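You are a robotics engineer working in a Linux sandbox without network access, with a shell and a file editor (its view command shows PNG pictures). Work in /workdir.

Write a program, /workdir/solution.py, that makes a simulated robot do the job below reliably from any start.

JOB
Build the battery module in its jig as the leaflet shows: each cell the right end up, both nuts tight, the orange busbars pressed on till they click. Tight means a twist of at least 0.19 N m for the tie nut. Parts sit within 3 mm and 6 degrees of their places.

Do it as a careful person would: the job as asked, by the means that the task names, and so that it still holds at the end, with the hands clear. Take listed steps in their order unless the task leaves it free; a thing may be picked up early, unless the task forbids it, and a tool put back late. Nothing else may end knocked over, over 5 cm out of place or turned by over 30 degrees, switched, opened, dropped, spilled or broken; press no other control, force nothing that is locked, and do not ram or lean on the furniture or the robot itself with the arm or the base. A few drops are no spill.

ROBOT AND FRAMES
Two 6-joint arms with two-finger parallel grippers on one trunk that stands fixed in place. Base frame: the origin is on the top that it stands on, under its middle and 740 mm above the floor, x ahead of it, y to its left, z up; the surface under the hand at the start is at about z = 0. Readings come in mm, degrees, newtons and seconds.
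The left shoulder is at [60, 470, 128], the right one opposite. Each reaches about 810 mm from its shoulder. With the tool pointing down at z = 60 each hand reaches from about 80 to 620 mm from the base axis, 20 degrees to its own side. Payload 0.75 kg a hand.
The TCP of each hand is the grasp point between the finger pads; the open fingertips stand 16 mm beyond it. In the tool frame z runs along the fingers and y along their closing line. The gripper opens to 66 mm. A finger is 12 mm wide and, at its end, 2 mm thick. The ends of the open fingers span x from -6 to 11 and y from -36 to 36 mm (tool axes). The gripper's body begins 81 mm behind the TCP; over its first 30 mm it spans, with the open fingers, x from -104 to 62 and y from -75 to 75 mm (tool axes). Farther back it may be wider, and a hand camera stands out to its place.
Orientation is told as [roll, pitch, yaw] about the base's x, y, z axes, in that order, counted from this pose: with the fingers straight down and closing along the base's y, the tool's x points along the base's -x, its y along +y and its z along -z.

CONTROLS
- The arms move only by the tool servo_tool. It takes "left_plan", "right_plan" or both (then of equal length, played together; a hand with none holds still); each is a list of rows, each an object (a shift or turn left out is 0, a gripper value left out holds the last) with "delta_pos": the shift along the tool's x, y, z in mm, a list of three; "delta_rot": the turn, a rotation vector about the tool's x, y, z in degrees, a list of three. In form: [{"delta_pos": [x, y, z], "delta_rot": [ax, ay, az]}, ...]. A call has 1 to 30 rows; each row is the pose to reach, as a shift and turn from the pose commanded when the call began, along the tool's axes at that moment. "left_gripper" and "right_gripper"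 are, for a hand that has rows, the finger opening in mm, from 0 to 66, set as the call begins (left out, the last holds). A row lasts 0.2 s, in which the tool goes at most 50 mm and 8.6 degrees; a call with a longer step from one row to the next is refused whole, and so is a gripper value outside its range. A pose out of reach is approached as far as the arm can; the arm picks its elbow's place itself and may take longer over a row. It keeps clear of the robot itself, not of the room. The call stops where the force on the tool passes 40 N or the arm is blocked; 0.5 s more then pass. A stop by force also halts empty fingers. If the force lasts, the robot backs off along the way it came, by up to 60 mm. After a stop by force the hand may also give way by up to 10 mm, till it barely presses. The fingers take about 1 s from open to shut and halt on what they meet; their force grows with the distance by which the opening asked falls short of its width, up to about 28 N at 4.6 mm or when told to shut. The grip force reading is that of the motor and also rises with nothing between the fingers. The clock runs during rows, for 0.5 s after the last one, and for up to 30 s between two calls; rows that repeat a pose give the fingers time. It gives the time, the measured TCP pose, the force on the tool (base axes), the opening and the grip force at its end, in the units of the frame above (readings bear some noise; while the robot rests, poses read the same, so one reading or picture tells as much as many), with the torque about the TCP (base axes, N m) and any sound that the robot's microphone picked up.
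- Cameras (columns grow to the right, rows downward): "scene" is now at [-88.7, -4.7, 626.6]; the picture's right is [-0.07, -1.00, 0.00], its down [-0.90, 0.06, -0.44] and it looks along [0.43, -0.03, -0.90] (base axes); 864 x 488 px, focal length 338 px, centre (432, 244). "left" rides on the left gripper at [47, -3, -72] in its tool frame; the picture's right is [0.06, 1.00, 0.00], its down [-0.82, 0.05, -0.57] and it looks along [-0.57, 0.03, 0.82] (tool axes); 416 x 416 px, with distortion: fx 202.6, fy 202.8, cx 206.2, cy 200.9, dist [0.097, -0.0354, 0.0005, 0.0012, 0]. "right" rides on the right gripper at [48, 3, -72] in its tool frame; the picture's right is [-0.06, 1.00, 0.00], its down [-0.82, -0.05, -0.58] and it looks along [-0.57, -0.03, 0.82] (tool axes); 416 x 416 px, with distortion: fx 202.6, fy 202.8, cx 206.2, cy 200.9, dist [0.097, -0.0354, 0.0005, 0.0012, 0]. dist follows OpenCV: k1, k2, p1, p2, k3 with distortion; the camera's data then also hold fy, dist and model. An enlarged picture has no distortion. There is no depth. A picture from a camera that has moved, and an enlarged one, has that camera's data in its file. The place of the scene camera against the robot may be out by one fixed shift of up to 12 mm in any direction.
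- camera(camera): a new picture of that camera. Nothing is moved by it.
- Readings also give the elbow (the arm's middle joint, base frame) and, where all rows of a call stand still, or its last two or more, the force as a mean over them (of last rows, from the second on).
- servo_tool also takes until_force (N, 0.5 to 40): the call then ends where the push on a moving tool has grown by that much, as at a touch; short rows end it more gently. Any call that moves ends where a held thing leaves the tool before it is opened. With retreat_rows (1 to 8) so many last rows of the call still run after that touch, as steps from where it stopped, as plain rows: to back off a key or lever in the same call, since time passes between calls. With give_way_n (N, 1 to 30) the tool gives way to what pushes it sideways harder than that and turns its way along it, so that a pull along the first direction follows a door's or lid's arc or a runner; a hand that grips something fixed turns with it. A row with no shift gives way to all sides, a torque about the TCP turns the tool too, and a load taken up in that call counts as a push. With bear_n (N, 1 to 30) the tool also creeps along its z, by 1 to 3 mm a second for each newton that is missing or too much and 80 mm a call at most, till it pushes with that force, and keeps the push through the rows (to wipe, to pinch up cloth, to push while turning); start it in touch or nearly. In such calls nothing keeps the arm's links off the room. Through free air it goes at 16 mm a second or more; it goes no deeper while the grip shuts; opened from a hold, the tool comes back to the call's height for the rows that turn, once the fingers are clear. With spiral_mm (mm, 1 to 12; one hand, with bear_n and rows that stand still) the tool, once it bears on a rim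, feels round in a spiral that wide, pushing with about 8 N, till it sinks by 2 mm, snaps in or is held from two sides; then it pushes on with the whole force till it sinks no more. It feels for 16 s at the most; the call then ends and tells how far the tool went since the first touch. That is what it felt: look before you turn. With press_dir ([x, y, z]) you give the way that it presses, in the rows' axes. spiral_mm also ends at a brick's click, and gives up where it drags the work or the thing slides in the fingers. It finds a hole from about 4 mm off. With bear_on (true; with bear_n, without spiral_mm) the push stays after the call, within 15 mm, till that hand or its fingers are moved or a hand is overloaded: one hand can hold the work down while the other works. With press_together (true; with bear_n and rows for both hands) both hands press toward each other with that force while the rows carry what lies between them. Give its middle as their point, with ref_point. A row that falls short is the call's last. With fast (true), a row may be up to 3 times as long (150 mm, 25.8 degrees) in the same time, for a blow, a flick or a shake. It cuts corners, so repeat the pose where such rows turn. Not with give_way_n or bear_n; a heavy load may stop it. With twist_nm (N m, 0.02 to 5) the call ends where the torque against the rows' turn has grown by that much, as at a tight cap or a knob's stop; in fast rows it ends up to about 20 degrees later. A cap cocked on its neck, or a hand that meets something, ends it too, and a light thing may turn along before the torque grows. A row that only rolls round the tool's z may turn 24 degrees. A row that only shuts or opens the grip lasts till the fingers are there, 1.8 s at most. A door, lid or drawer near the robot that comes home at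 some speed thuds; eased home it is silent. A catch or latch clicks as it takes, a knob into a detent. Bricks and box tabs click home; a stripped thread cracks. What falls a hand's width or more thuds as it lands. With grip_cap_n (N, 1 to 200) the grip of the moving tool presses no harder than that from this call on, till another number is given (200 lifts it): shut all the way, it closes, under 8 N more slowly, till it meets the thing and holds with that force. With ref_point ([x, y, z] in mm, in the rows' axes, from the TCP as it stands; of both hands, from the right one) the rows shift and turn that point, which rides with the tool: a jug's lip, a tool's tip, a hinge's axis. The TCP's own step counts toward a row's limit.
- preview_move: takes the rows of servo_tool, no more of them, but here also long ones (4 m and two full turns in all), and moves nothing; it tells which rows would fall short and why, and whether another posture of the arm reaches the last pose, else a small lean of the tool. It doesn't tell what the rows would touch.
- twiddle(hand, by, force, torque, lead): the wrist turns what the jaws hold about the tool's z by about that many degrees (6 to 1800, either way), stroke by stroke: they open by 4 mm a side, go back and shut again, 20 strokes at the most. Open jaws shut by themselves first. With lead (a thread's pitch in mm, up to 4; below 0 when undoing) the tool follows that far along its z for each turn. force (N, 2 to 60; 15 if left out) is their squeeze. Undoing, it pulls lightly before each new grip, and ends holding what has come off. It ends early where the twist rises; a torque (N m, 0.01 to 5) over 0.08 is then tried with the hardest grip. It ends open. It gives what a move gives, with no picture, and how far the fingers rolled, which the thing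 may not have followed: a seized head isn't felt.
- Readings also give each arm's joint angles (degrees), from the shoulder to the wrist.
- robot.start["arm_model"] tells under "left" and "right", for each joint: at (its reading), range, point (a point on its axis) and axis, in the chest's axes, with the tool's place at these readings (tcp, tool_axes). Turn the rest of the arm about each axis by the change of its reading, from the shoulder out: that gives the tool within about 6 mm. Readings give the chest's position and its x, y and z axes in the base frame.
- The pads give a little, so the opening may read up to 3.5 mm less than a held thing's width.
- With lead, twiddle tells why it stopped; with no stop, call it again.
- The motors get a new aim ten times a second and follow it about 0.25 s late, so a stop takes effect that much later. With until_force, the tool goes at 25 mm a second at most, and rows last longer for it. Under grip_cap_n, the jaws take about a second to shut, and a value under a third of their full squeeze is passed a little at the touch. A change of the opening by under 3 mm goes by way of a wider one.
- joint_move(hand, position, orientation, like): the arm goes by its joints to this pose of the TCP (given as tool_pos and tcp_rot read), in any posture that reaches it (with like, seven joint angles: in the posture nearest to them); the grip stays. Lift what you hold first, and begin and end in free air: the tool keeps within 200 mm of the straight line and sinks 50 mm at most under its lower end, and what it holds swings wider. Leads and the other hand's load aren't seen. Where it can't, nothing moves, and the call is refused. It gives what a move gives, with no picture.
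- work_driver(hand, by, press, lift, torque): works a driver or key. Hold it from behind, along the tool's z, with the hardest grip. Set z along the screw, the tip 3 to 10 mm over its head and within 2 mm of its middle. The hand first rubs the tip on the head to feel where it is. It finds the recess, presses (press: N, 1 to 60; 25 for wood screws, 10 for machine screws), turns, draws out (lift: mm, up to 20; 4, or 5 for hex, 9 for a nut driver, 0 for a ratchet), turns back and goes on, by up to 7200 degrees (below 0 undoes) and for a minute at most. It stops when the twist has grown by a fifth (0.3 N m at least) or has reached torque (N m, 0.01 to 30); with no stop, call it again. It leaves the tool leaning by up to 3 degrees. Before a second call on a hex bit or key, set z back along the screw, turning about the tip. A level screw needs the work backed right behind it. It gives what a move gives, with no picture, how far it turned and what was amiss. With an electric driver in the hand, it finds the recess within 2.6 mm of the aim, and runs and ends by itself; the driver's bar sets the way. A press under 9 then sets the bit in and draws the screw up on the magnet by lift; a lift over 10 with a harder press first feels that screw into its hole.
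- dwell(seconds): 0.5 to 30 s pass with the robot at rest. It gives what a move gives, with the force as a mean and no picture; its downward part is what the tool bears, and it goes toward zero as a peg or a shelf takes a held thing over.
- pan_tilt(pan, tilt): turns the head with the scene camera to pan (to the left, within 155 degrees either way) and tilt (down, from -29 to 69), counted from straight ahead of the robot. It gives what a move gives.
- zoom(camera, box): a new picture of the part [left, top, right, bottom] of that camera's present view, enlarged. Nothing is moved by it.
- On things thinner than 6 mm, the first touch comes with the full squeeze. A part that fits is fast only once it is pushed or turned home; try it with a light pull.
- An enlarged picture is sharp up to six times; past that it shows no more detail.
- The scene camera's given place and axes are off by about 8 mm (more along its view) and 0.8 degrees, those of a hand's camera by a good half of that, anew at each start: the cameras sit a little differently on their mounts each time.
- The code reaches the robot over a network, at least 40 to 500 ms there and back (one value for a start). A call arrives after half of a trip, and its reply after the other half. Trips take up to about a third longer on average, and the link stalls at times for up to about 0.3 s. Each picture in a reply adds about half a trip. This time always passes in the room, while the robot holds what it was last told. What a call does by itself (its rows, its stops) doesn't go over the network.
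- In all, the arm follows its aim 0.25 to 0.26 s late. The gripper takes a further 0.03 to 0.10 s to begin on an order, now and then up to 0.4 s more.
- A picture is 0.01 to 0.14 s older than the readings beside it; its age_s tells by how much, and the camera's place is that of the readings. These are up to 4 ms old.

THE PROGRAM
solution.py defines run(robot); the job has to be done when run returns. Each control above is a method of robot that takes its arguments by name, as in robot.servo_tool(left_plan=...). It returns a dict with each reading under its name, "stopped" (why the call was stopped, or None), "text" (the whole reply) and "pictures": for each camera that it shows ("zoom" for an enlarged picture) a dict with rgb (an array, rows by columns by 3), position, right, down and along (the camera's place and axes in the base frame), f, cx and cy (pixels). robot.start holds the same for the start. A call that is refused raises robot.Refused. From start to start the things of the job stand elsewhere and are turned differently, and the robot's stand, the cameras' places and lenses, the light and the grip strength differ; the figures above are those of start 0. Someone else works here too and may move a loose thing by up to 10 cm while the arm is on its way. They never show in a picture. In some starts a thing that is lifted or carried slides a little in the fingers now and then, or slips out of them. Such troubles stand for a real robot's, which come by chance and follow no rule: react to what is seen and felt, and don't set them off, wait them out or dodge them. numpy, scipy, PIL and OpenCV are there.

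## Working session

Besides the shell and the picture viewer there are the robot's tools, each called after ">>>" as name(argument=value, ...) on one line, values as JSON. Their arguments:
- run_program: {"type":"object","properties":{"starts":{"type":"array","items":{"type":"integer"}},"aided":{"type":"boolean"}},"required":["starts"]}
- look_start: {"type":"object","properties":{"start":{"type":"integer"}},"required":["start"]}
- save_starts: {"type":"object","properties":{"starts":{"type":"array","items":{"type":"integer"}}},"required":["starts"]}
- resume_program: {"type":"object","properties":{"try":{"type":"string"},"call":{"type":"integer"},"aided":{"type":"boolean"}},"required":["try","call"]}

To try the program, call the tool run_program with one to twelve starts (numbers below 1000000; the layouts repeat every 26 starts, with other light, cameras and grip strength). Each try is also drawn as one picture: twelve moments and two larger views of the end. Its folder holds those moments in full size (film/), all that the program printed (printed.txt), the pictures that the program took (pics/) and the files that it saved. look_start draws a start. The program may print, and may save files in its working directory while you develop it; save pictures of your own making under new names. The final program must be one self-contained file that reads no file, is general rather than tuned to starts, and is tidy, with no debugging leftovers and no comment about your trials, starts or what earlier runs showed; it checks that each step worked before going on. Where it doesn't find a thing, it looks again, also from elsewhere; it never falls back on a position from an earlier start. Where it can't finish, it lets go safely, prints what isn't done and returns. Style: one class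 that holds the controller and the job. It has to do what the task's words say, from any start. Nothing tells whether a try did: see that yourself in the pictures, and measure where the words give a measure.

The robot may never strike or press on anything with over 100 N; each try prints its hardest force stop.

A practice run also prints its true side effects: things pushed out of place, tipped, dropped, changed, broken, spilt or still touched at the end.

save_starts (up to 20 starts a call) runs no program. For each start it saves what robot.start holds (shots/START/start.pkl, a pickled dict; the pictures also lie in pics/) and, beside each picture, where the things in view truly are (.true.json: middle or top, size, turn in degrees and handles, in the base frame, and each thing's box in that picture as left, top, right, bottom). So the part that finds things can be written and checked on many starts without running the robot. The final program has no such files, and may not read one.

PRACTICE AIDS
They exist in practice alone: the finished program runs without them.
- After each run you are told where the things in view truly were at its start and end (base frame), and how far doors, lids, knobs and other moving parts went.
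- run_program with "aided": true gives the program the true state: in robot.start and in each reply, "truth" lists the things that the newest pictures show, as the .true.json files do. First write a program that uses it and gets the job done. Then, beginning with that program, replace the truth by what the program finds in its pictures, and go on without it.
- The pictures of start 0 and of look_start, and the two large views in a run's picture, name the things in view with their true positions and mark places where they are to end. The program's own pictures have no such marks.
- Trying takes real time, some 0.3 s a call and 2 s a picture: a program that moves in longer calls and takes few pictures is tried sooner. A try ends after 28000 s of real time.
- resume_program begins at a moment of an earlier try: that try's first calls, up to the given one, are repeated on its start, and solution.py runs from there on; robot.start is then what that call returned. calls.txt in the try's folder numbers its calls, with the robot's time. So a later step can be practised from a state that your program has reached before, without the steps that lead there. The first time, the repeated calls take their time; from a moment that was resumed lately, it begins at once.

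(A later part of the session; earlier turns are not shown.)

```bash
cd /workdir && cat src/e_core.py
```

```text
class Assembler:
    """Estimates where everything is, steers the arms and does the job."""

    def __init__(self, robot):
        self.robot = robot
        self.bodies, self.cov = [], np.zeros((0, 0))
        self.head = self.add_body('scene')
        self.arms = [self.add_arm(name, side) for name, side in (('left', 1), ('right', -1))]
        self.parts, self.spare = [], []
        self.stand = self.add_body('stand')
        for camera in [self.head] + [arm.camera for arm in self.arms]:
            camera.lens = make_view(robot.start['pictures'][camera.kind])
        self.take_in(robot.start)

    # ------------------------------------------------------------ the filter
    # A body has a pose T in its parent's frame and six entries in the filter: a shift and a turn.

    def add_body(self, kind, parent=None, T=None, doubt=np.zeros(6)):
        size = len(self.cov)
        body = Record(kind=kind, slot=slice(size, size + 6), shape=MODELS.get(kind), arm=None, floor=-99.0)
        self.bodies.append(body)
        self.cov = np.pad(self.cov, (0, 6))
        self.put(body, parent, np.eye(4) if T is None else T, doubt)
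        return body

    def add_arm(self, name, side):
        start = self.robot.start
        chain = make_chain(start['arm_model'][name], start['chest position'])
        arm = Record(name=name, side=side, chain=chain, q=chain.rest, aim=None, load=None, opening=None,
                     sag=np.zeros(6), friction=FRICTION.copy(), offsets=np.zeros(6))
        arm.base = self.add_body('base', doubt=[1.0, 1.0, 1.0, 0.1, 0.1, 0.1])
        arm.joints = self.add_body('joints', arm.base, doubt=np.full(6, 1.5))
        arm.joints.arm = arm
        arm.tool = self.add_body('tool', arm.joints, doubt=WOBBLE)
        arm.fingers = self.add_body('fingers', arm.tool)
        arm.mount = inv(read_pose(start, name)) @ camera_pose(start['pictures'][name])
        arm.camera = self.add_body(name, arm.tool, arm.mount, [4.5, 4.5, 5.0, 0.6, 0.6, 0.6])
        return arm

    def put(self, body, parent, T, doubt):
        """Forgets what was known about a body's pose and begins anew."""
        body.parent, body.T = parent, T
        self.cov[body.slot] = self.cov[:, body.slot] = 0.0
        self.loosen(body, doubt)

    def loosen(self, body, doubt):
        self.cov[body.slot, body.slot] += np.diag(np.square(doubt))

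    def locate(self, body):
        """A body's pose in the base frame, and its step for each entry of the filter."""
        if body is None:
            return np.eye(4), np.zeros((6, len(self.cov)))
        outer, rates = self.locate(body.parent)
        inner, own = forward(body.arm.chain, body.arm.q + body.arm.offsets) if body.arm else (body.T, np.eye(6))
        T = outer @ inner
        rates = lever(T[:3, 3] - outer[:3, 3]) @ rates
        rates[:, body.slot] += turned(outer[:3, :3]) @ own
        return T, rates

    def where(self, body):
        return self.locate(body)[0]

    def between(self, frame, body):
        """Like locate, but in the frame of another body."""
        (A, by_frame), (B, by_body) = self.locate(frame), self.locate(body)
        return inv(A) @ B, turned(A[:3, :3].T) @ (by_body - lever(B[:3, 3] - A[:3, 3]) @ by_frame)

    def hand_over(self, body, parent, doubt):
        """From now on the body moves with another parent."""
        T, rates = self.between(parent, body)
        change = np.eye(len(self.cov))
        change[body.slot] = rates
        body.parent, body.T, self.cov = parent, T, change @ self.cov @ change.T
        self.loosen(body, doubt)

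    def correct(self, rates, information, pull, noise):
        """Takes in a measurement of six values that change with the filter's entries at these rates."""
        shared = self.cov @ rates.T
        gain = shared @ np.linalg.inv(np.eye(6) + information @ (rates @ shared + noise))
        self.cov = self.cov - gain @ information @ shared.T
        self.cov = (self.cov + self.cov.T) / 2
        for body, step in zip(self.bodies, (gain @ pull).reshape(-1, 6)):
            if body.arm:
                body.arm.offsets = body.arm.offsets + step
            else:
                body.T = nudge(body.T, step)

    def moved_to(self, arm, T):
        """Notes a reading of the tool's pose; the part of its error that depends on the posture fades."""
        q = inverse(arm.chain, T, arm.q)
        step = gap(T, forward(arm.chain, arm.q)[0])
        keep = np.exp(-(norm(step[:3]) + 2 * norm(step[3:])) / WOBBLE_RANGE)
        arm.q, arm.tool.T = q, nudge(np.eye(4), keep * gap(arm.tool.T, np.eye(4)))
        self.cov[arm.tool.slot] *= keep
        self.cov[:, arm.tool.slot] *= keep
        self.loosen(arm.tool, WOBBLE * np.sqrt(1 - keep ** 2))

    # ------------------------------------------------------------ seeing

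    def picture(self, camera, points=None):
        """A view from a camera, enlarged around the given points of the base frame."""
        box = [0, 0, *camera.lens.size.tolist()]
        if points is not None:
            box = frame_around(camera.lens, apply(inv(self.where(camera)), points), 5.0 if camera is self.head else 2.0)
        view = make_view(self.robot.zoom(camera=camera.kind, box=box)['pictures']['zoom'])
        view.camera = camera
        for arm in self.arms:
            if arm.camera is camera:
                self.moved_to(arm, view.told @ inv(arm.mount))
        return view

    def visible(self, view, body):
        """The edge samples of a body that nothing known hides."""
        camera, T = self.where(view.camera), self.where(body)
        samples = facing(body.shape, apply(inv(T), camera[:3, 3]))
        points = apply(T, samples[0])
        shown = in_picture(view, apply(inv(camera), points)) & (points[:, 2] > body.floor)
        for other in self.parts + [arm.fingers for arm in self.arms]:
            if other is not body and shown.any():
                inward = inv(self.where(other))
                shown[shown] = ~hidden(other.shape, apply(inward, camera[:3, 3]), apply(inward, points[shown]), 1.0)
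        return [column[shown] for column in samples]

    def fit(self, view, body, within=None):
        """Looks for a body where it is expected in a view, or only within so many mm and degrees of that."""
        samples = self.visible(view, body)
        if samples[4].sum() < 14:
            return None
        expected, rates = self.between(view.camera, body)
        noise = np.diag(np.square([0.1 + 0.0005 * norm(expected[:3, 3])] * 3 + [0.1] * 3))
        cov = rates @ self.cov @ rates.T + noise
        if within:
            cov = np.linalg.inv(np.linalg.inv(cov) + np.eye(6) / within ** 2)
        fit = fit_pose(view, samples, expected, cov)
        fit.rates, fit.noise, fit.good = rates, noise, fit.share > LEAST_SHARE and fit.surprise < 5.5
        self.note_match(view, body, samples, expected, fit, fit.good)
        return fit

    def match(self, view, body, within=None):
        """Takes in what a view shows of a body: True if seen, False if not there, None if out of sight."""
        fit = self.fit(view, body, within)
        if fit and fit.good:
            self.correct(fit.rates, fit.information, fit.pull, fit.noise)
        return fit and fit.good

    def note_match(self, *what):
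        pass

    def look(self, camera, bodies, points=None):
        view = self.picture(camera, points)
        return [self.match(view, body) for body in bodies]

    # ------------------------------------------------------------ moving

    def take_in(self, reply):
        self.reply = reply
        for arm in self.arms:
            self.moved_to(arm, read_pose(reply, arm.name))
            opening = reply[arm.name + '_grip_width']
            if arm.opening is None or abs(opening - arm.opening) > 0.2:
                arm.opening, arm.fingers.shape = opening, finger_model(opening)

    def call(self, control, **arguments):
        self.take_in(getattr(self.robot, control)(**arguments))
        return self.reply

    def as_read(self, arm, goal):
        """The pose that the arm reads when its tool truly is at the goal."""
        inner = inv(arm.base.T) @ goal @ inv(arm.tool.T)
        chain = Record(**{**vars(arm.chain), 'rest': arm.chain.rest - arm.offsets})
        return chain, inner

    def set_aim(self, arm):
        """Gives the arm a known aim again, about where it stands; rows count from the aim."""
        arm.aim = inverse(arm.chain, forward(arm.chain, arm.q + arm.sag)[0], arm.q)
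        T = forward(arm.chain, arm.aim)[0]
        angles = Rotation.from_matrix(T[:3, :3] @ DOWN).as_euler('xyz', degrees=True)
        self.call('joint_move', hand=arm.name, position=T[:3, 3].tolist(), orientation=angles.tolist(),
                  like=np.insert(arm.q, 2, 0.0).tolist())

    def play(self, arm, aims, opening=None, **options):
        """Sends joint aims as rows; False if the arm was stopped on the way."""
        poses = within_steps(arm.chain, [arm.aim] + aims)
        start = forward(arm.chain, arm.aim)[0]
        if opening is not None:
            options[arm.name + '_gripper'] = float(opening)
        for first in range(0, len(poses), 30):
            steps = [gap(inv(start) @ T, np.eye(4)) for T in poses[first:first + 30]]
            reply = self.call('servo_tool', **{arm.name + '_plan': [row(s[:3], s[3:]) for s in steps]}, **options)
            if reply['stopped']:
                arm.aim = arm.q + arm.sag
                return False
            start = start @ nudge(np.eye(4), steps[-1])
        arm.aim = aims[-1]
        return True

    def follow(self, arm, path, opening=None, free=True):
        """Leads each joint along a path by as much as it trails; free moves also teach how much that is."""
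        start, steps = arm.q, np.diff([arm.q] + path, axis=0)
        ways = np.clip(steps * len(path) / 0.08, -1, 1)
        leads = arm.sag + arm.friction * ways
        aims = [start + leads[0]] + list(path + leads) + [path[-1] + leads[-1]]
        done = self.play(arm, aims, opening)
        self.note_move(arm, start, path[-1], ways[-1], free)
        if done and free:
            miss = (path[-1] - arm.q) * abs(ways[-1])
            far = abs(path[-1] - start).max() > 10
            arm.sag = arm.sag + (0.4 if far else 0.25) * miss
            arm.friction = np.clip(arm.friction + 0.12 * miss * ways[-1], 0.4 * FRICTION, 2 * FRICTION)
        return done

    def note_move(self, *what):
        pass

    def move(self, arm, goal, pace=20.0, opening=None, free=True):
        """A straight move of the tool."""
        chain, inner = self.as_read(arm, goal)
        return self.follow(arm, straight(chain, arm.q, inner, pace), opening, free)

    def underside(self, arm):
        """The outer points of the hand and its load, in the tool's frame."""
        load = [apply(arm.load.T, arm.load.shape.corners)] if arm.load else []
        return np.vstack([arm.fingers.shape.corners] + load)

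    def travel(self, arm, goal, opening=None):
        """Up, across above everything on the table, and down."""
        chain, inner = self.as_read(arm, goal)
        points = self.underside(arm)

        def above(T):
            return raised(T, max(0.0, CLEAR_HEIGHT - apply(T, points)[:, 2].min()))
        up = straight(chain, arm.q, above(forward(chain, arm.q)[0]), 25.0)
        over = posture(chain, above(inner))
        if not self.follow(arm, up + swing(chain, up[-1], over, points) + straight(chain, over, inner, 20.0), opening):
            raise RuntimeError(f'the {arm.name} arm was stopped on its way')

    def grip(self, arm, opening, rows=5):
        self.play(arm, [arm.aim] * rows, opening)

    def park(self, arm):
        self.travel(arm, hand_pose((330, 440 * arm.side, 230), 180))
```

```bash
cd /workdir && cat src/f_job.py src/g_steps.py
```

```text
    # ------------------------------------------------------------ finding the parts

    def aim_head(self, pan, tilt):
        self.call('pan_tilt', pan=pan, tilt=tilt)
        told = camera_pose(self.robot.camera(camera='scene')['pictures']['scene'])
        self.put(self.head, None, told, [10, 10, 10, 0.7, 0.7, 0.7])

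    def add_part(self, kind, T):
        """A part that may rest on the table about there."""
        part = self.spare.pop() if self.spare else self.add_body(kind)
        part.kind, part.shape, part.floor = kind, MODELS[kind], KINDS[kind].floor
        self.put(part, None, T, KINDS[kind].resting)
        self.parts.append(part)
        return part

    def forget(self, part):
        self.parts.remove(part)
        self.spare.append(part)

    def loose(self, kind):
        return [part for part in self.parts if part.kind == kind and part.parent is None]

    def is_taken(self, T):
        """Whether a known thing already is where another would stand."""
        spots = [T[:3, 3] + height * Z for height in (4, 12)]
        return any(depth_in(other.shape, apply(inv(self.where(other)), spots)).max() > -6 for other in self.parts)

    def find(self, kind, count, views):
        """Adds the best places for a kind of part in views of the table, until there are `count` of them."""
        spec, places, graded = KINDS[kind], [], []
        for view, area in views:
            found = search_table(view, self.where(view.camera), MODELS[kind], spec.level, area, spec.yaws, spec.grid)
            places += [(score, T, view) for score, T in found if score > 0.3]
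        for score, T, view in sorted(places, key=lambda place: -place[0]):
            if len(graded) < 2 * count + 6 and not self.is_taken(T):
                part = self.add_part(kind, T)
                fit = self.fit(view, part, within=1.5 + spec.grid)
                graded += [(score + fit.share, T, view)] if fit and fit.good else []
                self.forget(part)
        for grade, T, view in sorted(graded, key=lambda place: -place[0]):
            if len(self.loose(kind)) < count and not self.is_taken(T):
                part = self.add_part(kind, T)
                self.note_find(kind, grade, T, [g[0] for g in graded])
                if not self.match(view, part, within=1.5 + spec.grid):
                    self.forget(part)
        return self.loose(kind)

    def note_find(self, *what):
        pass

    def table_views(self):
        """Enlarged scene pictures that cover the table, each with its area."""
        areas = [(x, y) for x in ((-80, 150), (150, 380), (380, 620)) for y in ((-660, -220), (-220, 220), (220, 660))]
        return [(self.picture(self.head, box(np.add(x, (-90, 90)), np.add(y, (-60, 60)), (0,))), (x, y))
                for x, y in areas]

    def survey(self, wanted):
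        """Finds the loose parts of the wanted kinds anew, with the arms out of the way."""
        for arm in self.arms:
            self.park(arm)
        views = self.table_views()
        for kind in wanted:
            for part in self.loose(kind):
                self.forget(part)
        for kind, count in wanted.items():
            if kind == 'minus' and self.loose('plus'):
                spots = np.array([self.where(cell)[:2, 3] for cell in self.loose('plus')])
                x, y = np.c_[spots.min(0) - 60, spots.max(0) + 60]
                views = [(self.picture(self.head, box(x, y, (20, 74))), (x, y))]+ views
            self.find(kind, count, views)

    def inspect(self, arm, first, points=None):
        """A hand picture of some parts, matched also against whatever else is near."""
        view = self.picture(arm.camera, points)
        results = [self.match(view, part) for part in first]
        eye = self.where(arm.camera)[:3, 3]
        for part in self.parts:
            if not any(part is other for other in first) and part.kind != 'leaflet' and norm(self.where(part)[:3, 3] - eye) < 330:
                self.match(view, part)
        return results

    def around(self, part, margin=15.0):
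        corners = part.shape.corners
        return apply(self.where(part), box(*np.c_[corners.min(0) - margin, corners.max(0) + margin]))

    def calibrate(self, arm):
        """Learns where the hand's camera sits from the fingers, and the joints' errors from views of the jig."""
        for opening in (66, 24):
            self.grip(arm, opening)
            self.look(arm.camera, [arm.fingers], apply(self.where(arm.tool), box((-9, 9), (-opening, opening), (-20, 16))))
        self.grip(arm, 66)
        for turn, tilt, height in ((0, 15, 190), (40, 5, 160), (-35, 20, 160)):
            centre = self.where(self.jig)[:3, 3]
            back = (arm.chain.points[0] - centre) * (1, 1, 0)
            at = centre + back / norm(back) * max(60.0, norm(back) - 470) + height * Z
            self.travel(arm, hand_pose(at, heading(back) + turn, tilt))
            self.inspect(arm, [self.jig])
        self.park(arm)

    # ------------------------------------------------------------ taking and setting down

    def strain(self, arm, T):
        """How awkward a pose of the tool is: out of reach, near a joint's end, or near other things."""
        chain, inner = self.as_read(arm, T)
        q = posture(chain, inner)
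        miss = norm(gap(inner, forward(chain, q)[0]))
        room = np.minimum(q - chain.low, chain.high - q)
        cost = 200 * miss + np.maximum(8 - room, 0).sum() + 0.5 * max(0.0, 52 - q[2]) + 0.02 * abs(q[5])
        hand = apply(T, HAND)
        for thing in self.parts + [self.stand]:
            if thing is not arm.load:
                cost += max(0.0, 20 + depth_in(thing.shape, apply(inv(self.where(thing)), hand)).max()) ** 2 / 10
        return cost

    def choose(self, part, seat, rise, arms):
        """The best arm and grip for bringing a part down to a seat from so high; also turns the part's frame to suit."""
        spec, T, setting, options = KINDS[part.kind], self.where(part), [], []
        for arm in arms:
            for side in (0, 180):
                for tilt in spec.tilts:
                    grip = grip_pose(part.kind, side, tilt)
                    cost = max(self.strain(arm, raised(seat, height) @ grip) for height in (0, rise))
                    setting.append((cost + 0.5 * abs(tilt - spec.tilts[0]), arm, grip))
        for cost, arm, grip in sorted(setting, key=lambda option: option[0]):
            if not options or cost < min(option[0] for option in options) - 3:
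                options += [(cost + self.strain(arm, T @ pose(yaw=spin) @ grip), arm, grip, spin) for spin in spec.spins]
        cost, arm, grip, spin = min(options, key=lambda option: option[0])
        part.T = part.T @ pose(yaw=spin)
        self.note('choice', part.kind, arm.name, round(cost, 1), spin, gap(grip, pose(axes=DOWN)))
        return arm, grip

    def note(self, *what):
        pass

    def settle(self, arm, goal, points, tolerance):
        """Moves again until some points of the tool's frame are where the goal has them."""
        for _ in range(8):
            miss = apply(self.where(arm.tool), points) - apply(goal, points)
            if np.linalg.norm(miss * (1, 1, 0.5), axis=1).max() < tolerance:
                return True
            self.move(arm, goal)
        return False

    def spot(self, arm, part):
        """Whether a loose part is still where it was, or very near."""
        for doubt in (0.5, 5.0):
            self.loosen(part, doubt * np.array([1, 1, 0, 0, 0, len(KINDS[part.kind].yaws) > 1]))
            if self.inspect(arm, [part], self.around(part, 35))[0]:
                return True
        return False

    def holds(self, arm):
        return KINDS[arm.load.kind].width - 5 < arm.opening < KINDS[arm.load.kind].width + 2

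    def take(self, arm, part, grip):
        """Grips a part and lifts it; False if it is not where it was thought to be or does not come along."""
        spec = KINDS[part.kind]
        low = spec.top - spec.pad + 14

        def goal(height):
            return raised(self.where(part) @ grip, height)
        self.travel(arm, goal(low + 45), spec.opening)
        if not self.spot(arm, part):
            return False
        self.move(arm, goal(low))
        if not self.spot(arm, part):
            return False
        self.settle(arm, goal(low), box((0,), (-30, 30), (16,)), 1.0)
        self.move(arm, goal(0), 6.0, free=False)
        self.settle(arm, goal(0), [16 * Z], 1.0)
        self.grip(arm, 0)
        self.note('gripped', arm.opening, self.reply[arm.name + '_grasp_force'], gap(self.where(arm.tool), goal(0)))
        arm.load, part.floor = part, -99.0
        self.hand_over(part, arm.tool, [0.7, 1.5, 0.7, 1.5, 1.5, 1.5])
        self.move(arm, raised(self.where(arm.tool), 45), 8.0, free=False)
        return self.holds(arm) and self.check_load(arm)

    def check_load(self, arm, points=None):
        """Measures anew how the load sits in the fingers, where it may have slid."""
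        part = arm.load
        around = self.around(part) if points is None else np.vstack([self.around(part), points])
        for doubt in (0.3, 5.0):
            self.loosen(part, doubt * np.array([1.0, 0.2, 1.0, 0.4, 2.0, 0.4]))
            if self.inspect(arm, [part], around)[0]:
                self.note('in hand', gap(part.T, pose(axes=DOWN)), arm.opening)
                return True
        return False

    def height_over(self, part, seat):
        return (self.where(part)[:3, 3] - seat[:3, 3])[2]

    def bring(self, arm, parent, seat, heights, keys, tolerance):
        """Brings the load down over its seat in steps, looking at each, till its key points are in line."""
        part = arm.load

        def goal(height):
            return raised(self.where(parent) @ seat, height) @ inv(part.T)
        self.travel(arm, goal(heights[0]))
        for height in heights:
            if height != heights[0]:
                self.move(arm, goal(height), 12.0)
            if not (self.holds(arm) and self.check_load(arm, apply(self.where(parent) @ seat, box((-40, 40), (-40, 40), (20,))))):
                raise RuntimeError('lost')
            self.settle(arm, goal(height), apply(part.T, keys), tolerance if height == heights[-1] else 2.0)
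        return goal

    def let_go(self, arm, parent, spread=7.0):
        part = arm.load
        self.grip(arm, min(66.0, KINDS[part.kind].width + spread), 3)
        self.hand_over(part, parent, [1.0, 1.0, 1.5, 1.0, 1.0, 1.0])
        arm.load = None
        self.loosen(arm.tool, 0.5 * WOBBLE)
        self.move(arm, raised(self.where(arm.tool), 45), 10.0, free=False)

    # ------------------------------------------------------------ the steps of the leaflet

    def set_up(self):
        for arm in self.arms:
            self.set_aim(arm)
        self.aim_head(0, 62)
        self.survey(dict(jig=1, leaflet=1, lower=1, upper=1, plus=6, minus=6, plate=1, busbar=3, nut=2))
        self.jig = self.loose('jig')[0]
        for arm in self.arms:
            self.calibrate(arm)

    def lay_lower(self):
        part, seat = self.loose('lower')[0], pose(JIG_TOP * Z)
        arm, grip = self.choose(part, self.where(self.jig) @ seat, 30, self.arms)
        if not self.take(arm, part, grip):
            raise RuntimeError('not taken')
        goal = self.bring(arm, self.jig, seat, (45, 15), box((-100, 100), (0,), (0,)), 1.0)
        self.move(arm, goal(-3), 3.0, free=False)
        self.note('seated', gap(self.between(self.jig, part)[0], seat))
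        self.let_go(arm, self.jig)
        self.inspect(arm, [part, self.jig])
        self.note('verified', gap(part.T, seat))
        self.lower = part
        self.park(arm)

    def insert_cell(self, kind, x, y):
        seat = pose((x, y, SOCKET_FLOOR))
        part = min(self.loose(kind), key=lambda cell: norm(self.where(cell)[:3, 3] - self.where(self.lower)[:3, 3]))
        arm, grip = self.choose(part, self.where(self.lower) @ seat, 40, self.arms[:1])
        if not self.take(arm, part, grip):
            raise RuntimeError('not taken')
        goal = self.bring(arm, self.lower, seat, (82, 22), [0 * Z], 0.7)
        self.move(arm, goal(10), 2.0, free=False)
        self.note('entered', gap(self.between(self.lower, part)[0], seat))
        self.move(arm, goal(-2), 4.0, free=False)
        self.note('seated', gap(self.between(self.lower, part)[0], seat))
        self.let_go(arm, self.lower, 6.0)
        self.inspect(arm, [self.lower, part], self.around(part, 40))
        self.note('verified', gap(part.T, seat))
```

```bash
cd /workdir && cat devtail.py x2.py lib.py fd.py
```

```text
# ================= development wrapper (not part of the final program)
import pickle, os, time
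np.set_printoptions(precision=2, suppress=True, linewidth=170)
class Counter:
    def __init__(s, robot): s.r = robot; s.n = 0; s.start = robot.start; s.Refused = robot.Refused; s.texts = open('replies.txt', 'w')
    def __getattr__(s, name):
        f = getattr(s.r, name)
        def g(**k):
            s.n += 1; r = f(**k)
            if name not in ('zoom', 'camera'):
                extra = [l for l in r['text'].split('\n') if not l.startswith(('left_', 'right_', 'chest', 'head pan', 't:', 'left joints allow', 'right joints allow'))]
                if extra or r['stopped']: s.texts.write(f"{s.n} {name} {r['stopped']} {extra}\n"); s.texts.flush()
            return r
        return g
class Dev(Assembler):
    def __init__(s, robot):
        s.moves = []; s.views = []; s.log = open('log.txt', 'w'); s.cur = None; s.t0 = time.time(); os.makedirs('v', exist_ok=True)
        super().__init__(Counter(robot))
    def say(s, *a): print(f'[{s.robot.n}]', *a, file=s.log, flush=True)
    def note(s, *a): s.say('**', *a)
    def note_find(s, kind, grade, T, gs): s.say('found', kind, round(grade, 2), T[:3, 3], round(heading(T[:3, 0])))
    def picture(s, camera, points=None):
        s.flush(); view = super().picture(camera, points)
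        s.cur = dict(n=s.robot.n, im=None, view=view, marks=[], cam=camera.kind, matches=[], q={a.name: a.q.copy() for a in s.arms},
                     load={a.name: a.load.kind if a.load else None for a in s.arms}, opening={a.name: a.opening for a in s.arms}, camT=s.where(camera))
        return view
    def flush(s):
        c, s.cur = s.cur, None
        if c is None: return
        v = c.pop('view'); sc = 1.5 if c['cam'] != 'scene' else 1
        raw = np.clip(v.rgb[:, :, ::-1], 0, 255).astype(np.uint8)
        im = cv2.resize(raw, None, fx=sc, fy=sc, interpolation=cv2.INTER_CUBIC)
        for uv, col in c.pop('marks'):
            for u in uv:
                if np.all(np.abs(u) < 5000): cv2.circle(im, tuple(int(round(a)) for a in ((u + 0.5) * sc - 0.5) * 16), 12, col, -1, cv2.LINE_AA, 4)
        cv2.imwrite(f"v/{c['n']:04d}.jpg", im, [1, 85])
        c.update(f=v.f, centre=v.centre, told=v.told, im=cv2.imencode('.jpg', raw, [1, 96])[1]); s.views.append(c)
    def note_match(s, view, body, samples, expected, fit, found):
        T = nudge(expected, fit.step); R = s.where(view.camera)[:3, :3]
        s.say(f'   {view.camera.kind[0]} sees {body.kind}{body.slot.start // 6} {"ok" if found else "NO"} n={len(samples[0])} share={fit.share:.2f} surp={fit.surprise:.1f} step={turned(R) @ fit.step}')
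        if s.cur and s.cur['view'] is view:
            s.cur['marks'].append((project(view, apply(T, samples[0])), (0, 255, 255) if found else (255, 0, 255)))
            s.cur['matches'].append(dict(kind=body.kind, id=body.slot.start // 6, found=found, T=T, expected=expected, info=fit.information, pull=fit.pull, share=fit.share, samples=samples, parent=body.parent.kind if body.parent else None))
    def note_move(s, arm, start, goal, way, free):
        s.moves.append(dict(n=s.robot.n, arm=arm.name, start=start.copy(), goal=goal.copy(), q=arm.q.copy(), aim=arm.aim.copy(), way=way, free=free, load=arm.load.kind if arm.load else None,
                            force=np.r_[s.reply[arm.name + '_force'], s.reply[arm.name + '_moment']], sag=arm.sag.copy(), friction=arm.friction.copy()))
        e = gap(forward(arm.chain, arm.q)[0], forward(arm.chain, goal)[0])
        s.say(f'{arm.name[0]} move {"" if free else "(contact) "}to {s.where(arm.tool)[:3, 3].round(1)} err={e} F={s.reply[arm.name + "_force"]} g={arm.opening} {s.reply["stopped"] or ""}')
    def state(s): return {k: v for k, v in vars(s).items() if k not in ('robot', 'log', 'moves', 'views', 'cur', 't0', 'reply')}
    def checkpoint(s, name):
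        s.say('CHECKPOINT', name, f't={s.reply["t"]} real={time.time() - s.t0:.0f}')
        lenses = [(c, c.lens) for c in [s.head] + [a.camera for a in s.arms]]
        for c, l in lenses: c.lens = Record(size=l.size, f=l.f, centre=l.centre)
        pickle.dump((s.robot.n, s.state(), {k: v for k, v in s.reply.items() if k != 'pictures'}), open(f'cp_{name}.pkl', 'wb'))
    def finish(s):
        s.flush(); pickle.dump(dict(moves=s.moves, views=s.views, chains={a.name: a.chain for a in s.arms}), open('dev.pkl', 'wb'))
        print(f'calls {s.robot.n} t={s.reply["t"]} real={time.time() - s.t0:.0f} cpu={time.process_time():.0f}')
def resumed(robot, path):
    s = Dev.__new__(Dev); n, state, s.reply = pickle.load(open(path, 'rb')); vars(s).update(state)
    s.moves = []; s.views = []; s.log = open('log.txt', 'w'); s.cur = None; s.t0 = time.time(); os.makedirs('v', exist_ok=True)
    s.robot = Counter(robot); s.robot.n = n
    for b in s.bodies:
        if b.kind in MODELS: b.shape = MODELS[b.kind]
    return s
def run(robot):
    s = Dev(robot)
    try:
        s.set_up(); s.checkpoint('setup')
        for arm in s.arms: s.note(arm.name, arm.offsets, gap(arm.camera.T, arm.mount), gap(arm.base.T, np.eye(4)))
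        for p in s.parts: s.note(p.kind, p.T[:3, 3], round(heading(p.T[:3, 0]), 1))
        s.lay_lower(); s.checkpoint('lower')
        for kind, cols in (('minus', COLUMNS[0::2]), ('plus', COLUMNS[1::2])):
            for x in cols[::-1]:
                for y in ROWS: s.insert_cell(kind, x, y)
            s.checkpoint(kind)
    finally:
        s.finish()
import pickle,json,time,sys,glob
for f in ('a_geom','b_vision','b2_fit','c_parts','d_kin'): exec(open(f'/workdir/src/{f}.py').read())
np.set_printoptions(precision=2,suppress=True,linewidth=170)
def rundir(run): return sorted(glob.glob(f'/workdir/runs/{run}*'))[0]
def dev(run): return pickle.load(open(rundir(run)+'/dev.pkl','rb'))
def toview(c):
    rgb=cv2.imdecode(c['im'],1)[:,:,::-1]; T=c['told']
    return make_view(dict(rgb=rgb,f=c['f'],cx=c['centre'][0]+.5,cy=c['centre'][1]+.5,position=T[:3,3],right=T[:3,0],down=T[:3,1],along=T[:3,2]))
def montage(ims,cols,fn='/workdir/pics/m.png'):
    h=max(i.shape[0] for i in ims); w=max(i.shape[1] for i in ims); rows=(len(ims)+cols-1)//cols
    m=np.zeros((rows*h,cols*w,3),np.uint8)
    for k,i in enumerate(ims): m[k//cols*h:k//cols*h+i.shape[0],k%cols*w:k%cols*w+i.shape[1]]=i
    cv2.imwrite(fn,m)
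def draw(v,items,sc=1.5,label=''):
    im=cv2.resize(np.clip(v.rgb[:,:,::-1],0,255).astype(np.uint8),None,fx=sc,fy=sc,interpolation=cv2.INTER_CUBIC)
    for uv,col in items:
        for u in uv:
            if np.all(np.abs(u)<5000): cv2.circle(im,tuple(int(round(a)) for a in ((u+0.5)*sc-0.5)*16),14,col,-1,cv2.LINE_AA,4)
    cv2.putText(im,label,(3,13),0,0.45,(0,255,255),1)
    return im
# generic dimension fit: views = [(view, T_cam_part, mask_fn)], builder(d) -> model
from lib import *
def fit_dims(builder,d,obs,free=None,rounds=8,prior=(3,3,3,2,2,2),show=None):
    d=dict(d); free=free or list(d); Ts=[o[1].copy() for o in obs]
    for rd in range(rounds):
        m=builder(d); ms=[builder({**d,k:d[k]+0.01}) for k in free]
        A=np.eye(len(free))*0.3; b=np.zeros(len(free)); keep=[]; shares=[]; ims=[]
        for i,(v,T0,mask,*rest) in enumerate(obs):
            T=Ts[i]; eye=inv(T)[:3,3]; S=facing(m,eye); p=apply(T,S[0]); ok=in_picture(v,p)&mask(S[0],p)
            if ok.sum()<10: keep.append(None); continue
            R=T[:3,:3]; n=edge_normals(v,p,S[1]@R.T,S[2]@R.T); u=project(v,p); D=[]
            for mk in ms:
                Pk=facing(mk,eye)[0]; j=np.linalg.norm(S[0][:,None]-Pk[None],axis=2).argmin(1); dp=Pk[j]-S[0]; dp[np.linalg.norm(dp,axis=1)>.05]=0
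                D.append(((project(v,apply(T,S[0]+dp))-u)*n).sum(1)/.01)
            D=np.array(D).T[ok]; J=np.einsum('ni,nij->nj',n,pixel_rates(v,p,T[:3,3]))[ok]
            tol=max(1,.35*v.f/np.median(p[:,2])); reach=tol*(5 if rd<rounds/2 else 2.5)
            off=np.nan_to_num(find_edges(v,u[ok],n[ok],S[3][ok],reach),nan=99); r=off[np.arange(len(off)),abs(off).argmin(1)]
            w=np.maximum(0,1-(r/reach)**2)**2/(.5*tol)**2; pr=rest[0] if rest else np.diag(1/np.array(prior,float)**2)
            Hi=np.linalg.inv(J.T@(J*w[:,None])+pr); g=J.T@(w*r)-pr@gap(T,T0); B=D.T@(J*w[:,None])
            A+=D.T@(D*w[:,None])-B@Hi@B.T; b+=D.T@(w*r)-B@Hi@g; keep.append((Hi,g,B)); shares.append((abs(r)<tol).mean())
            if show and rd==rounds-1 and i in show:
                good=abs(r)<tol; im=draw(v,[(u[ok][good],(0,255,255)),(u[ok][~good],(255,0,255))],2)
                lo=np.maximum(u[ok].min(0)*2-25,0).astype(int); hi=(u[ok].max(0)*2+25).astype(int); im=im[lo[1]:hi[1],lo[0]:hi[0]]
                ims.append(cv2.resize(im,None,fx=380/max(im.shape),fy=380/max(im.shape),interpolation=cv2.INTER_AREA))
        x=np.linalg.solve(A,b)
        for k,dx in zip(free,x): d[k]+=dx
        for i,kp in enumerate(keep):
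            if kp: Ts[i]=nudge(Ts[i],kp[0]@(kp[1]-kp[2].T@x))
    print({k:(round(float(d[k]),2),round(float(s),2)) for k,s in zip(free,np.sqrt(np.diag(np.linalg.inv(A))))},'share',np.round(np.percentile(shares,[5,50,95]),2),len(shares))
    return d,ims
```

```bash
cd /workdir && ls runs runs/011_start0 runs/011_start0/film pics shots | head -150; cat runs/011_start0/log.txt | tail -120
```

```text
pics:
m.png
m0.png
m1.png

runs:
002_start1
003_start1
004_start1
005_start1
006_start1
007_start1
008_start1
008_start2
009_start0
010_start27
010_start28
010_start29
010_start30
010_start31
010_start32
010_start33
010_start34
010_start35
010_start36
010_start37
010_start38
011_start0

runs/011_start0:
calls.txt
cp_lower.pkl
cp_setup.pkl
dev.pkl
film
film.png
log.txt
pics
printed.txt
replies.txt
solution.py
v

runs/011_start0/film:
00_0s.png
01_11s.png
02_39s.png
03_52s.png
04_64s.png
05_86s.png
06_98s.png
07_119s.png
08_135s.png
09_152s.png
10_179s.png
11_189s.png

shots:
0
1
10
11
12
2
3
4
5
6
7
8
9
[40] ** busbar [401.34 -33.17   2.4 ] 98.5
[40] ** nut [ 401.32 -227.55   -0.1 ] 0.0
[40] ** nut [ 458.87 -220.52   -0.04] 0.0
[40] ** choice lower right 1.4 0 [ -0.37   0.    21.3   18.82  -0.   179.01]
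[41] r move to [  90.1 -246.9   88.2] err=[-1.55 -1.77 -3.11 -1.01  0.14 -0.15] F=[0.5, 0.5, 4.9] g=65.7 
[42]    r sees lower14 ok n=340 share=0.84 surp=3.5 step=[ 5.63 -2.26 -2.65 -0.46  0.23 -0.36]
[43] r move to [  97.6 -243.2   44.4] err=[-0.74 -0.77 -1.71 -0.36  0.18  0.19] F=[-0.6, 1.1, 5.6] g=65.7 
[44]    r sees lower14 ok n=329 share=0.77 surp=1.0 step=[ 0.51  0.28  0.07 -0.13  0.03 -0.19]
[45] r move to [  99.1 -243.7   44.4] err=[ 0.49 -1.32 -1.85 -0.25 -0.25 -0.11] F=[0.0, 1.3, -6.9] g=65.7 
[46] r move to [  99.2 -244.2   45.6] err=[ 0.5  -1.72 -0.65 -0.35 -0.05  0.21] F=[-0.6, 3.9, -4.3] g=65.7 
[47] r move to [  98.4 -242.2   46. ] err=[-0.2   0.29 -0.26  0.2   0.02  0.18] F=[0.0, -2.9, -0.8] g=65.7 
[48] r move (contact) to [  98.1 -243.1   20. ] err=[-0.65 -0.72 -1.14 -0.23  0.23  0.35] F=[-0.5, 1.6, 5.7] g=65.7 
[49] r move to [  99.1 -242.4   21.1] err=[ 0.42  0.03 -0.16  0.07 -0.01  0.14] F=[1.6, 4.0, -4.7] g=65.7 
[50] ** gripped 61.0 28.2 [-0.21 -0.24  0.14  0.03 -0.22  0.01]
[51] r move (contact) to [  97.2 -244.1   64.6] err=[-1.32 -1.46 -1.7  -0.41  0.11  0.11] F=[-0.3, 0.2, -9.1] g=61.0 
[52]    r sees lower14 ok n=319 share=0.72 surp=0.3 step=[ 0.08 -0.01  0.21  0.   -0.18 -0.23]
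[52] ** in hand [   4.49   -0.05   20.76  -18.86    0.02 -178.77] 61.0
[53] r move to [271.9 -41.1  67.7] err=[-1.75 -0.85 -6.85 -0.76  0.34  0.02] F=[1.2, 1.4, 2.5] g=61.0 
[54]    r sees lower14 ok n=319 share=0.70 surp=0.2 step=[-0.01 -0.03  0.04 -0.02  0.01 -0.02]
[54]    r sees plus18 NO n=60 share=0.29 surp=1.1 step=[ 0.92  0.42 -1.3  -0.16 -0.04 -0.14]
[54]    r sees minus24 NO n=73 share=0.34 surp=2.6 step=[-0.84 -0.06 -1.44 -1.01  1.26 -0.18]
[54]    r sees minus25 ok n=34 share=0.68 surp=1.5 step=[ 1.36 -0.24 -0.56  0.2   0.31 -0.17]
[54]    r sees busbar31 ok n=41 share=0.97 surp=3.4 step=[-0.26  1.82  2.19  0.27 -0.2   0.16]
[54] ** in hand [   4.51   -0.04   20.72  -18.86   -0.05 -178.78] 61.0
[55] r move to [272.9 -40.1  69.6] err=[-0.76  0.15 -5.14 -0.6   0.35  0.11] F=[-2.9, -3.9, -5.6] g=61.0 
[56] r move to [274.1 -40.1  69.6] err=[ 0.45  0.16 -5.14 -0.4   0.34  0.01] F=[3.2, 5.3, -2.1] g=61.0 
[57] r move to [272.3 -41.6  68.6] err=[-1.35 -1.33 -6.14 -0.9   0.47  0.03] F=[6.2, 10.5, -3.7] g=61.0 
[58] r move to [273.3 -41.2  69.2] err=[-0.44 -0.92 -5.54 -0.59  0.54  0.15] F=[2.0, 4.8, -5.1] g=61.0 
[59] r move to [273.5 -40.1  72.3] err=[-0.14  0.18 -2.54 -0.13  0.01  0.15] F=[5.7, 9.7, -2.7] g=61.0 
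[60] r move to [272.6 -40.6  44.1] err=[-1.12 -0.39 -0.7  -0.31  0.15  0.25] F=[0.9, 2.4, 1.4] g=61.0 
[61]    r sees lower14 ok n=319 share=0.70 surp=0.3 step=[ 0.02 -0.03 -0.03 -0.04 -0.04 -0.02]
[61]    r sees jig12 ok n=32 share=0.56 surp=1.1 step=[ 0.2   0.12 -0.16 -0.07 -0.05 -0.2 ]
[61]    r sees minus24 ok n=49 share=0.86 surp=3.2 step=[-2.57 -1.05 -1.53 -1.09  1.24  0.1 ]
[61] ** in hand [   4.53   -0.04   20.74  -18.9     0.   -178.77] 61.0
[62] r move to [273.7 -40.7  44.1] err=[ 0.04 -0.34 -0.74  0.12 -0.07 -0.06] F=[-2.9, -3.9, -2.6] g=61.0 
[63] r move (contact) to [274.8 -41.   34.4] err=[ 1.03 -0.73  7.63  0.42 -0.08 -0.22] F=[0.4, -2.7, 18.3] g=61.0 
[63] ** seated [ 0.55  1.11  4.63  0.08  0.41 -0.23]
[65] r move (contact) to [274.1 -42.   72.5] err=[-0.42 -1.01 -0.24 -0.22 -0.02  0.08] F=[-0.3, -0.7, -5.8] g=66.0 
[66]    r sees lower14 ok n=328 share=0.75 surp=2.0 step=[-0.34  0.33  3.06  0.17  0.4  -0.02]
[66]    r sees jig12 ok n=120 share=0.86 surp=2.4 step=[ 0.65 -0.04  1.15  0.17  0.13 -0.15]
[66]    r sees plus18 ok n=63 share=0.52 surp=1.7 step=[-1.46 -0.12  0.69 -0.32  0.41  0.04]
[66]    r sees minus24 NO n=73 share=0.34 surp=2.5 step=[-0.98  0.12 -0.88  0.09  0.09  0.04]
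[66]    r sees minus25 ok n=40 share=0.68 surp=2.9 step=[-0.9  -0.34 -1.11 -0.06  0.67  0.03]
[66]    r sees busbar31 ok n=51 share=0.98 surp=2.1 step=[-0.56  0.55 -0.05  0.11  0.    0.11]
[66] ** verified [ 0.79 -0.04 -0.22 -0.23  0.18 -0.18]
[67] r move to [ 330.4 -441.   233.4] err=[-0.5  -0.33  2.99  0.03 -0.91  0.02] F=[4.1, 2.0, 1.7] g=66.0 
[67] CHECKPOINT lower t=127.6 real=86
[67] ** choice minus left 5.0 300 [  0.01  -0.    69.31  -0.   -14.    -0.  ]
[68] l move to [287.8 177.1 134.3] err=[-0.31  0.69 -8.32  1.14  0.86  0.44] F=[0.4, -0.9, 4.3] g=33.2 
[69]    l sees minus25 ok n=73 share=1.00 surp=2.8 step=[-2.04  1.99  1.66  0.18 -0.56 -0.36]
[69]    l sees jig12 ok n=71 share=1.00 surp=2.2 step=[ 1.51  0.43 -1.36  0.08 -0.05  0.23]
[69]    l sees plus17 ok n=65 share=0.71 surp=5.1 step=[-3.18 -3.97 -0.54 -2.01  2.79  0.02]
[69]    l sees plus18 ok n=67 share=0.65 surp=3.9 step=[ 2.16  0.41 -0.25  0.82 -1.28 -0.02]
[69]    l sees busbar29 NO n=106 share=0.86 surp=7.3 step=[-1.44 -3.02  0.78  0.72  0.24 -0.16]
[70] l move to [282.1 179.1  93.9] err=[-1.99  1.97 -4.1   0.32  0.42  0.02] F=[1.6, -0.4, 5.2] g=33.2 
[71]    l sees minus25 ok n=75 share=1.00 surp=2.2 step=[-1.07  0.24 -0.33 -0.23  0.35  0.01]
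[71]    l sees jig12 ok n=34 share=1.00 surp=1.8 step=[ 0.19  0.74 -0.64  0.04 -0.03  0.02]
[71]    l sees plus17 ok n=66 share=0.68 surp=1.0 step=[ 0.08  0.04 -0.39  0.07 -0.03  0.  ]
[71]    l sees plus18 ok n=68 share=0.72 surp=1.7 step=[ 0.22  0.24 -0.32  0.44 -0.22  0.01]
[71]    l sees busbar29 NO n=106 share=0.99 surp=8.8 step=[-1.69 -2.84  3.19  0.99  0.24 -0.19]
[72] l move to [281.7 179.1  94.8] err=[-1.93  2.09 -3.22  0.65  0.23 -0.11] F=[-0.9, 0.9, -4.8] g=33.2 
[73] l move to [282.9 177.9  95.5] err=[-0.73  0.9  -2.52  0.12  0.18 -0.16] F=[0.7, -1.9, -2.7] g=33.2 
[74] l move to [283.3 178.4  95.9] err=[-0.33  1.4  -2.12  0.3   0.05 -0.11] F=[-0.8, 1.4, -4.4] g=33.2 
[75] l move to [283.5 177.1  97.8] err=[-0.13  0.1  -0.22  0.03  0.13  0.35] F=[0.1, 2.3, -5.0] g=33.2 
[76] l move (contact) to [283.7 176.9  71.8] err=[ 0.12 -0.2  -1.28  0.33  0.22 -0.16] F=[1.6, -1.1, 4.4] g=33.2 
[77] ** gripped 20.1 28.5 [-0.32  0.36 -2.39  0.25  0.16 -0.14]
[78] l move (contact) to [283.4 176.6 112.6] err=[ 0.14 -0.83 -3.04  0.44  0.22 -0.15] F=[0.8, 0.1, -6.2] g=20.1 
[79]    l sees minus25 ok n=91 share=0.95 surp=2.0 step=[-1.64 -0.3   0.19 -0.98  0.9  -2.1 ]
[79]    l sees plus17 ok n=36 share=0.71 surp=1.1 step=[ 0.05  0.06  0.3   0.21 -0.12 -0.01]
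[79]    l sees plus18 ok n=39 share=0.64 surp=0.8 step=[0.02 0.05 0.1  0.14 0.1  0.03]
[79]    l sees busbar29 ok n=40 share=1.00 surp=5.4 step=[-1.35 -2.41  1.5  -1.33  0.23 -0.38]
[79] ** in hand [15.89 -1.32 64.77  1.43 13.25  1.88] 20.1
[80] l move to [254.8 -80.  144.9] err=[  0.91  -0.11 -15.98   1.52   0.64   0.02] F=[7.2, -19.2, 2.6] g=20.1 
[81]    l sees minus25 ok n=92 share=0.95 surp=0.9 step=[ 0.01  0.31  0.13  0.08 -0.08 -0.07]
[81]    l sees jig12 ok n=63 share=1.00 surp=0.9 step=[ 0.64 -0.48  0.3  -0.18 -0.08  0.05]
[81]    l sees lower14 ok n=150 share=0.92 surp=1.3 step=[ 0.05 -0.09  0.48 -0.03 -0.09  0.11]
[81]    l sees busbar30 ok n=22 share=1.00 surp=1.7 step=[-0.5  -0.68  0.6  -0.24 -0.03  0.02]
[81] ** in hand [16.13 -1.32 64.61  1.39 13.34  1.95] 20.1
[82] l move to [255.  -80.3 152.8] err=[ 0.55  0.16 -8.06  0.79  0.07  0.09] F=[7.9, -19.1, 2.8] g=20.1 
[83] l move to [254.4 -81.2 159.6] err=[-0.05 -0.64 -1.35  0.28 -0.03 -0.29] F=[-0.4, 2.3, -5.7] g=20.1 
[84] l move to [254.4 -80.7  98.5] err=[-0.03 -0.22 -2.45  0.37  0.27  0.11] F=[1.0, -4.1, 3.4] g=20.1 
[85]    l sees minus25 ok n=92 share=0.97 surp=0.3 step=[ 0.01 -0.08  0.03 -0.1  -0.04 -0.  ]
[85]    l sees jig12 ok n=49 share=1.00 surp=0.2 step=[-0.08 -0.02 -0.04 -0.02  0.01  0.  ]
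[85]    l sees lower14 ok n=117 share=0.82 surp=1.0 step=[-0.1   0.33  0.13 -0.09  0.01  0.05]
[85] ** in hand [16.06 -1.32 64.6   1.37 13.24  1.95] 20.1
[86] l move to [255.2 -79.6  97.9] err=[ 0.84  0.86 -3.11  0.29  0.01  0.02] F=[6.7, -16.4, 0.5] g=20.1 
[87] l move to [255.2 -79.8  99. ] err=[ 0.84  0.66 -2.01  0.19  0.01  0.02] F=[-0.3, 0.7, -5.7] g=20.1 
[88] l move to [254.8 -80.5 100.9] err=[ 0.44 -0.04 -0.11  0.09  0.01  0.02] F=[-0.8, 2.8, -5.2] g=20.1 
[89] l move (contact) to [254.6 -79.1  89.1] err=[ 0.17  1.28  0.09 -0.02  0.1  -0.26] F=[2.0, -4.0, 3.4] g=20.1 
[89] ** entered [-1.28  0.06 10.11 -0.09 -0.03 -0.26]
[90] l move (contact) to [254.6 -79.2  80.3] err=[ 0.22  1.21  3.31 -0.12 -0.1  -0.07] F=[0.3, -0.7, 6.8] g=20.1 
[90] ** seated [-1.08  0.33  1.3   0.11 -0.13 -0.07]
[92] l move (contact) to [254.3 -79.  126.9] err=[-0.34  0.24  1.39 -0.1   0.01  0.03] F=[-0.8, 2.0, -4.4] g=27.0 
[93]    l sees lower14 ok n=168 share=0.95 surp=1.1 step=[ 0.08 -0.42  0.27  0.02 -0.09  0.15]
[93]    l sees minus25 ok n=79 share=1.00 surp=0.8 step=[-0.33 -0.67  0.62 -0.15  0.07  0.03]
[93]    l sees jig12 ok n=67 share=1.00 surp=1.0 step=[ 0.05  0.29 -0.09  0.07 -0.06 -0.09]
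[93]    l sees busbar30 ok n=93 share=0.97 surp=4.2 step=[ 0.98 -1.3  -0.6   0.66 -0.12  0.09]
[93]    l sees busbar31 ok n=24 share=1.00 surp=2.5 step=[-0.17  0.67 -0.64 -0.08 -0.    0.04]
[93] ** verified [-0.51 -0.04  2.18 -0.01 -0.32 -0.09]
[93] ** choice minus left 6.8 300 [ -1.07   0.    69.25  -0.   -20.    -0.  ]
[94] l move to [193.5 188.4 147.1] err=[ 0.58 -0.74  3.95 -0.87 -0.28  0.22] F=[2.4, -3.7, -0.9] g=33.1 
[95]    l sees minus24 ok n=74 share=1.00 surp=1.7 step=[ 0.05  1.44  0.72 -0.04 -0.15 -0.03]
[95]    l sees plus18 ok n=67 share=0.84 surp=3.2 step=[-0.96 -0.16 -1.66 -0.19  0.46  0.06]
[95]    l sees plus21 ok n=47 share=0.69 surp=2.4 step=[-1.3  -2.09  0.18 -1.09  1.37  0.02]
[95]    l sees minus22 ok n=74 share=0.97 surp=1.9 step=[-1.05 -1.03  0.37 -0.65  0.33 -0.01]
[96] l move to [195.3 189.9 102.3] err=[ 1.5   0.    4.   -0.94 -0.38  0.13] F=[-0.1, -0.5, 4.1] g=33.1 
[97]    l sees minus24 ok n=74 share=1.00 surp=4.1 step=[-0.16 -0.83 -1.43 -0.87  0.28 -0.02]
[97]    l sees plus21 ok n=65 share=0.71 surp=4.7 step=[-0.08  1.85  0.37  0.99 -0.03  0.04]
[97]    l sees minus22 ok n=73 share=0.82 surp=1.8 step=[-0.26 -0.31  0.36 -0.24 -0.11 -0.03]
[98] l move to [194.9 188.6 100.6] err=[ 0.65 -0.69  2.69 -0.58 -0.05 -0.18] F=[-0.4, 0.3, 2.9] g=33.1 
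[99] l move to [193.8 189.4  98.5] err=[-0.45  0.12  0.58 -0.31  0.08 -0.07] F=[2.6, -0.8, 3.5] g=33.1 
[100] l move (contact) to [194.  189.3  74.7] err=[-0.14 -0.07  1.79 -0.38 -0.02  0.03] F=[1.9, 0.4, 3.7] g=33.1 
[101] ** gripped 20.0 28.0 [-0.34 -0.18  0.84 -0.31  0.03  0.13]
[102] l move (contact) to [193.3 190.2 123.2] err=[-0.54  0.93  4.48 -1.06 -0.11 -0.21] F=[-0.1, -1.0, -6.2] g=20.0 
[103]    l sees minus24 ok n=90 share=0.97 surp=2.2 step=[-1.97  1.07  0.31  0.28  0.82 -0.01]
[103]    l sees plus18 ok n=59 share=0.62 surp=3.0 step=[ 0.67 -0.93 -1.18 -0.22  0.33  0.01]
[103]    l sees plus21 ok n=31 share=0.73 surp=0.7 step=[-0.11  0.27  0.14  0.1   0.01 -0.01]
[103]    l sees minus22 ok n=32 share=1.00 surp=1.4 step=[-0.02 -0.15 -0.08 -0.23  0.19  0.  ]
[103] ** in hand [24.83 -0.56 65.17  0.4  20.9   0.04] 20.0
[104] l move to [192.8 189.6 160.3] err=[-96.77 270.46  -2.75  -2.6   -1.32  29.22] F=[1.0, -2.5, 1.9] g=20.0 stopped in row 5 (left hand): the arm was blocked (upper arm on something outside); the commanded pose is now the measured one
```

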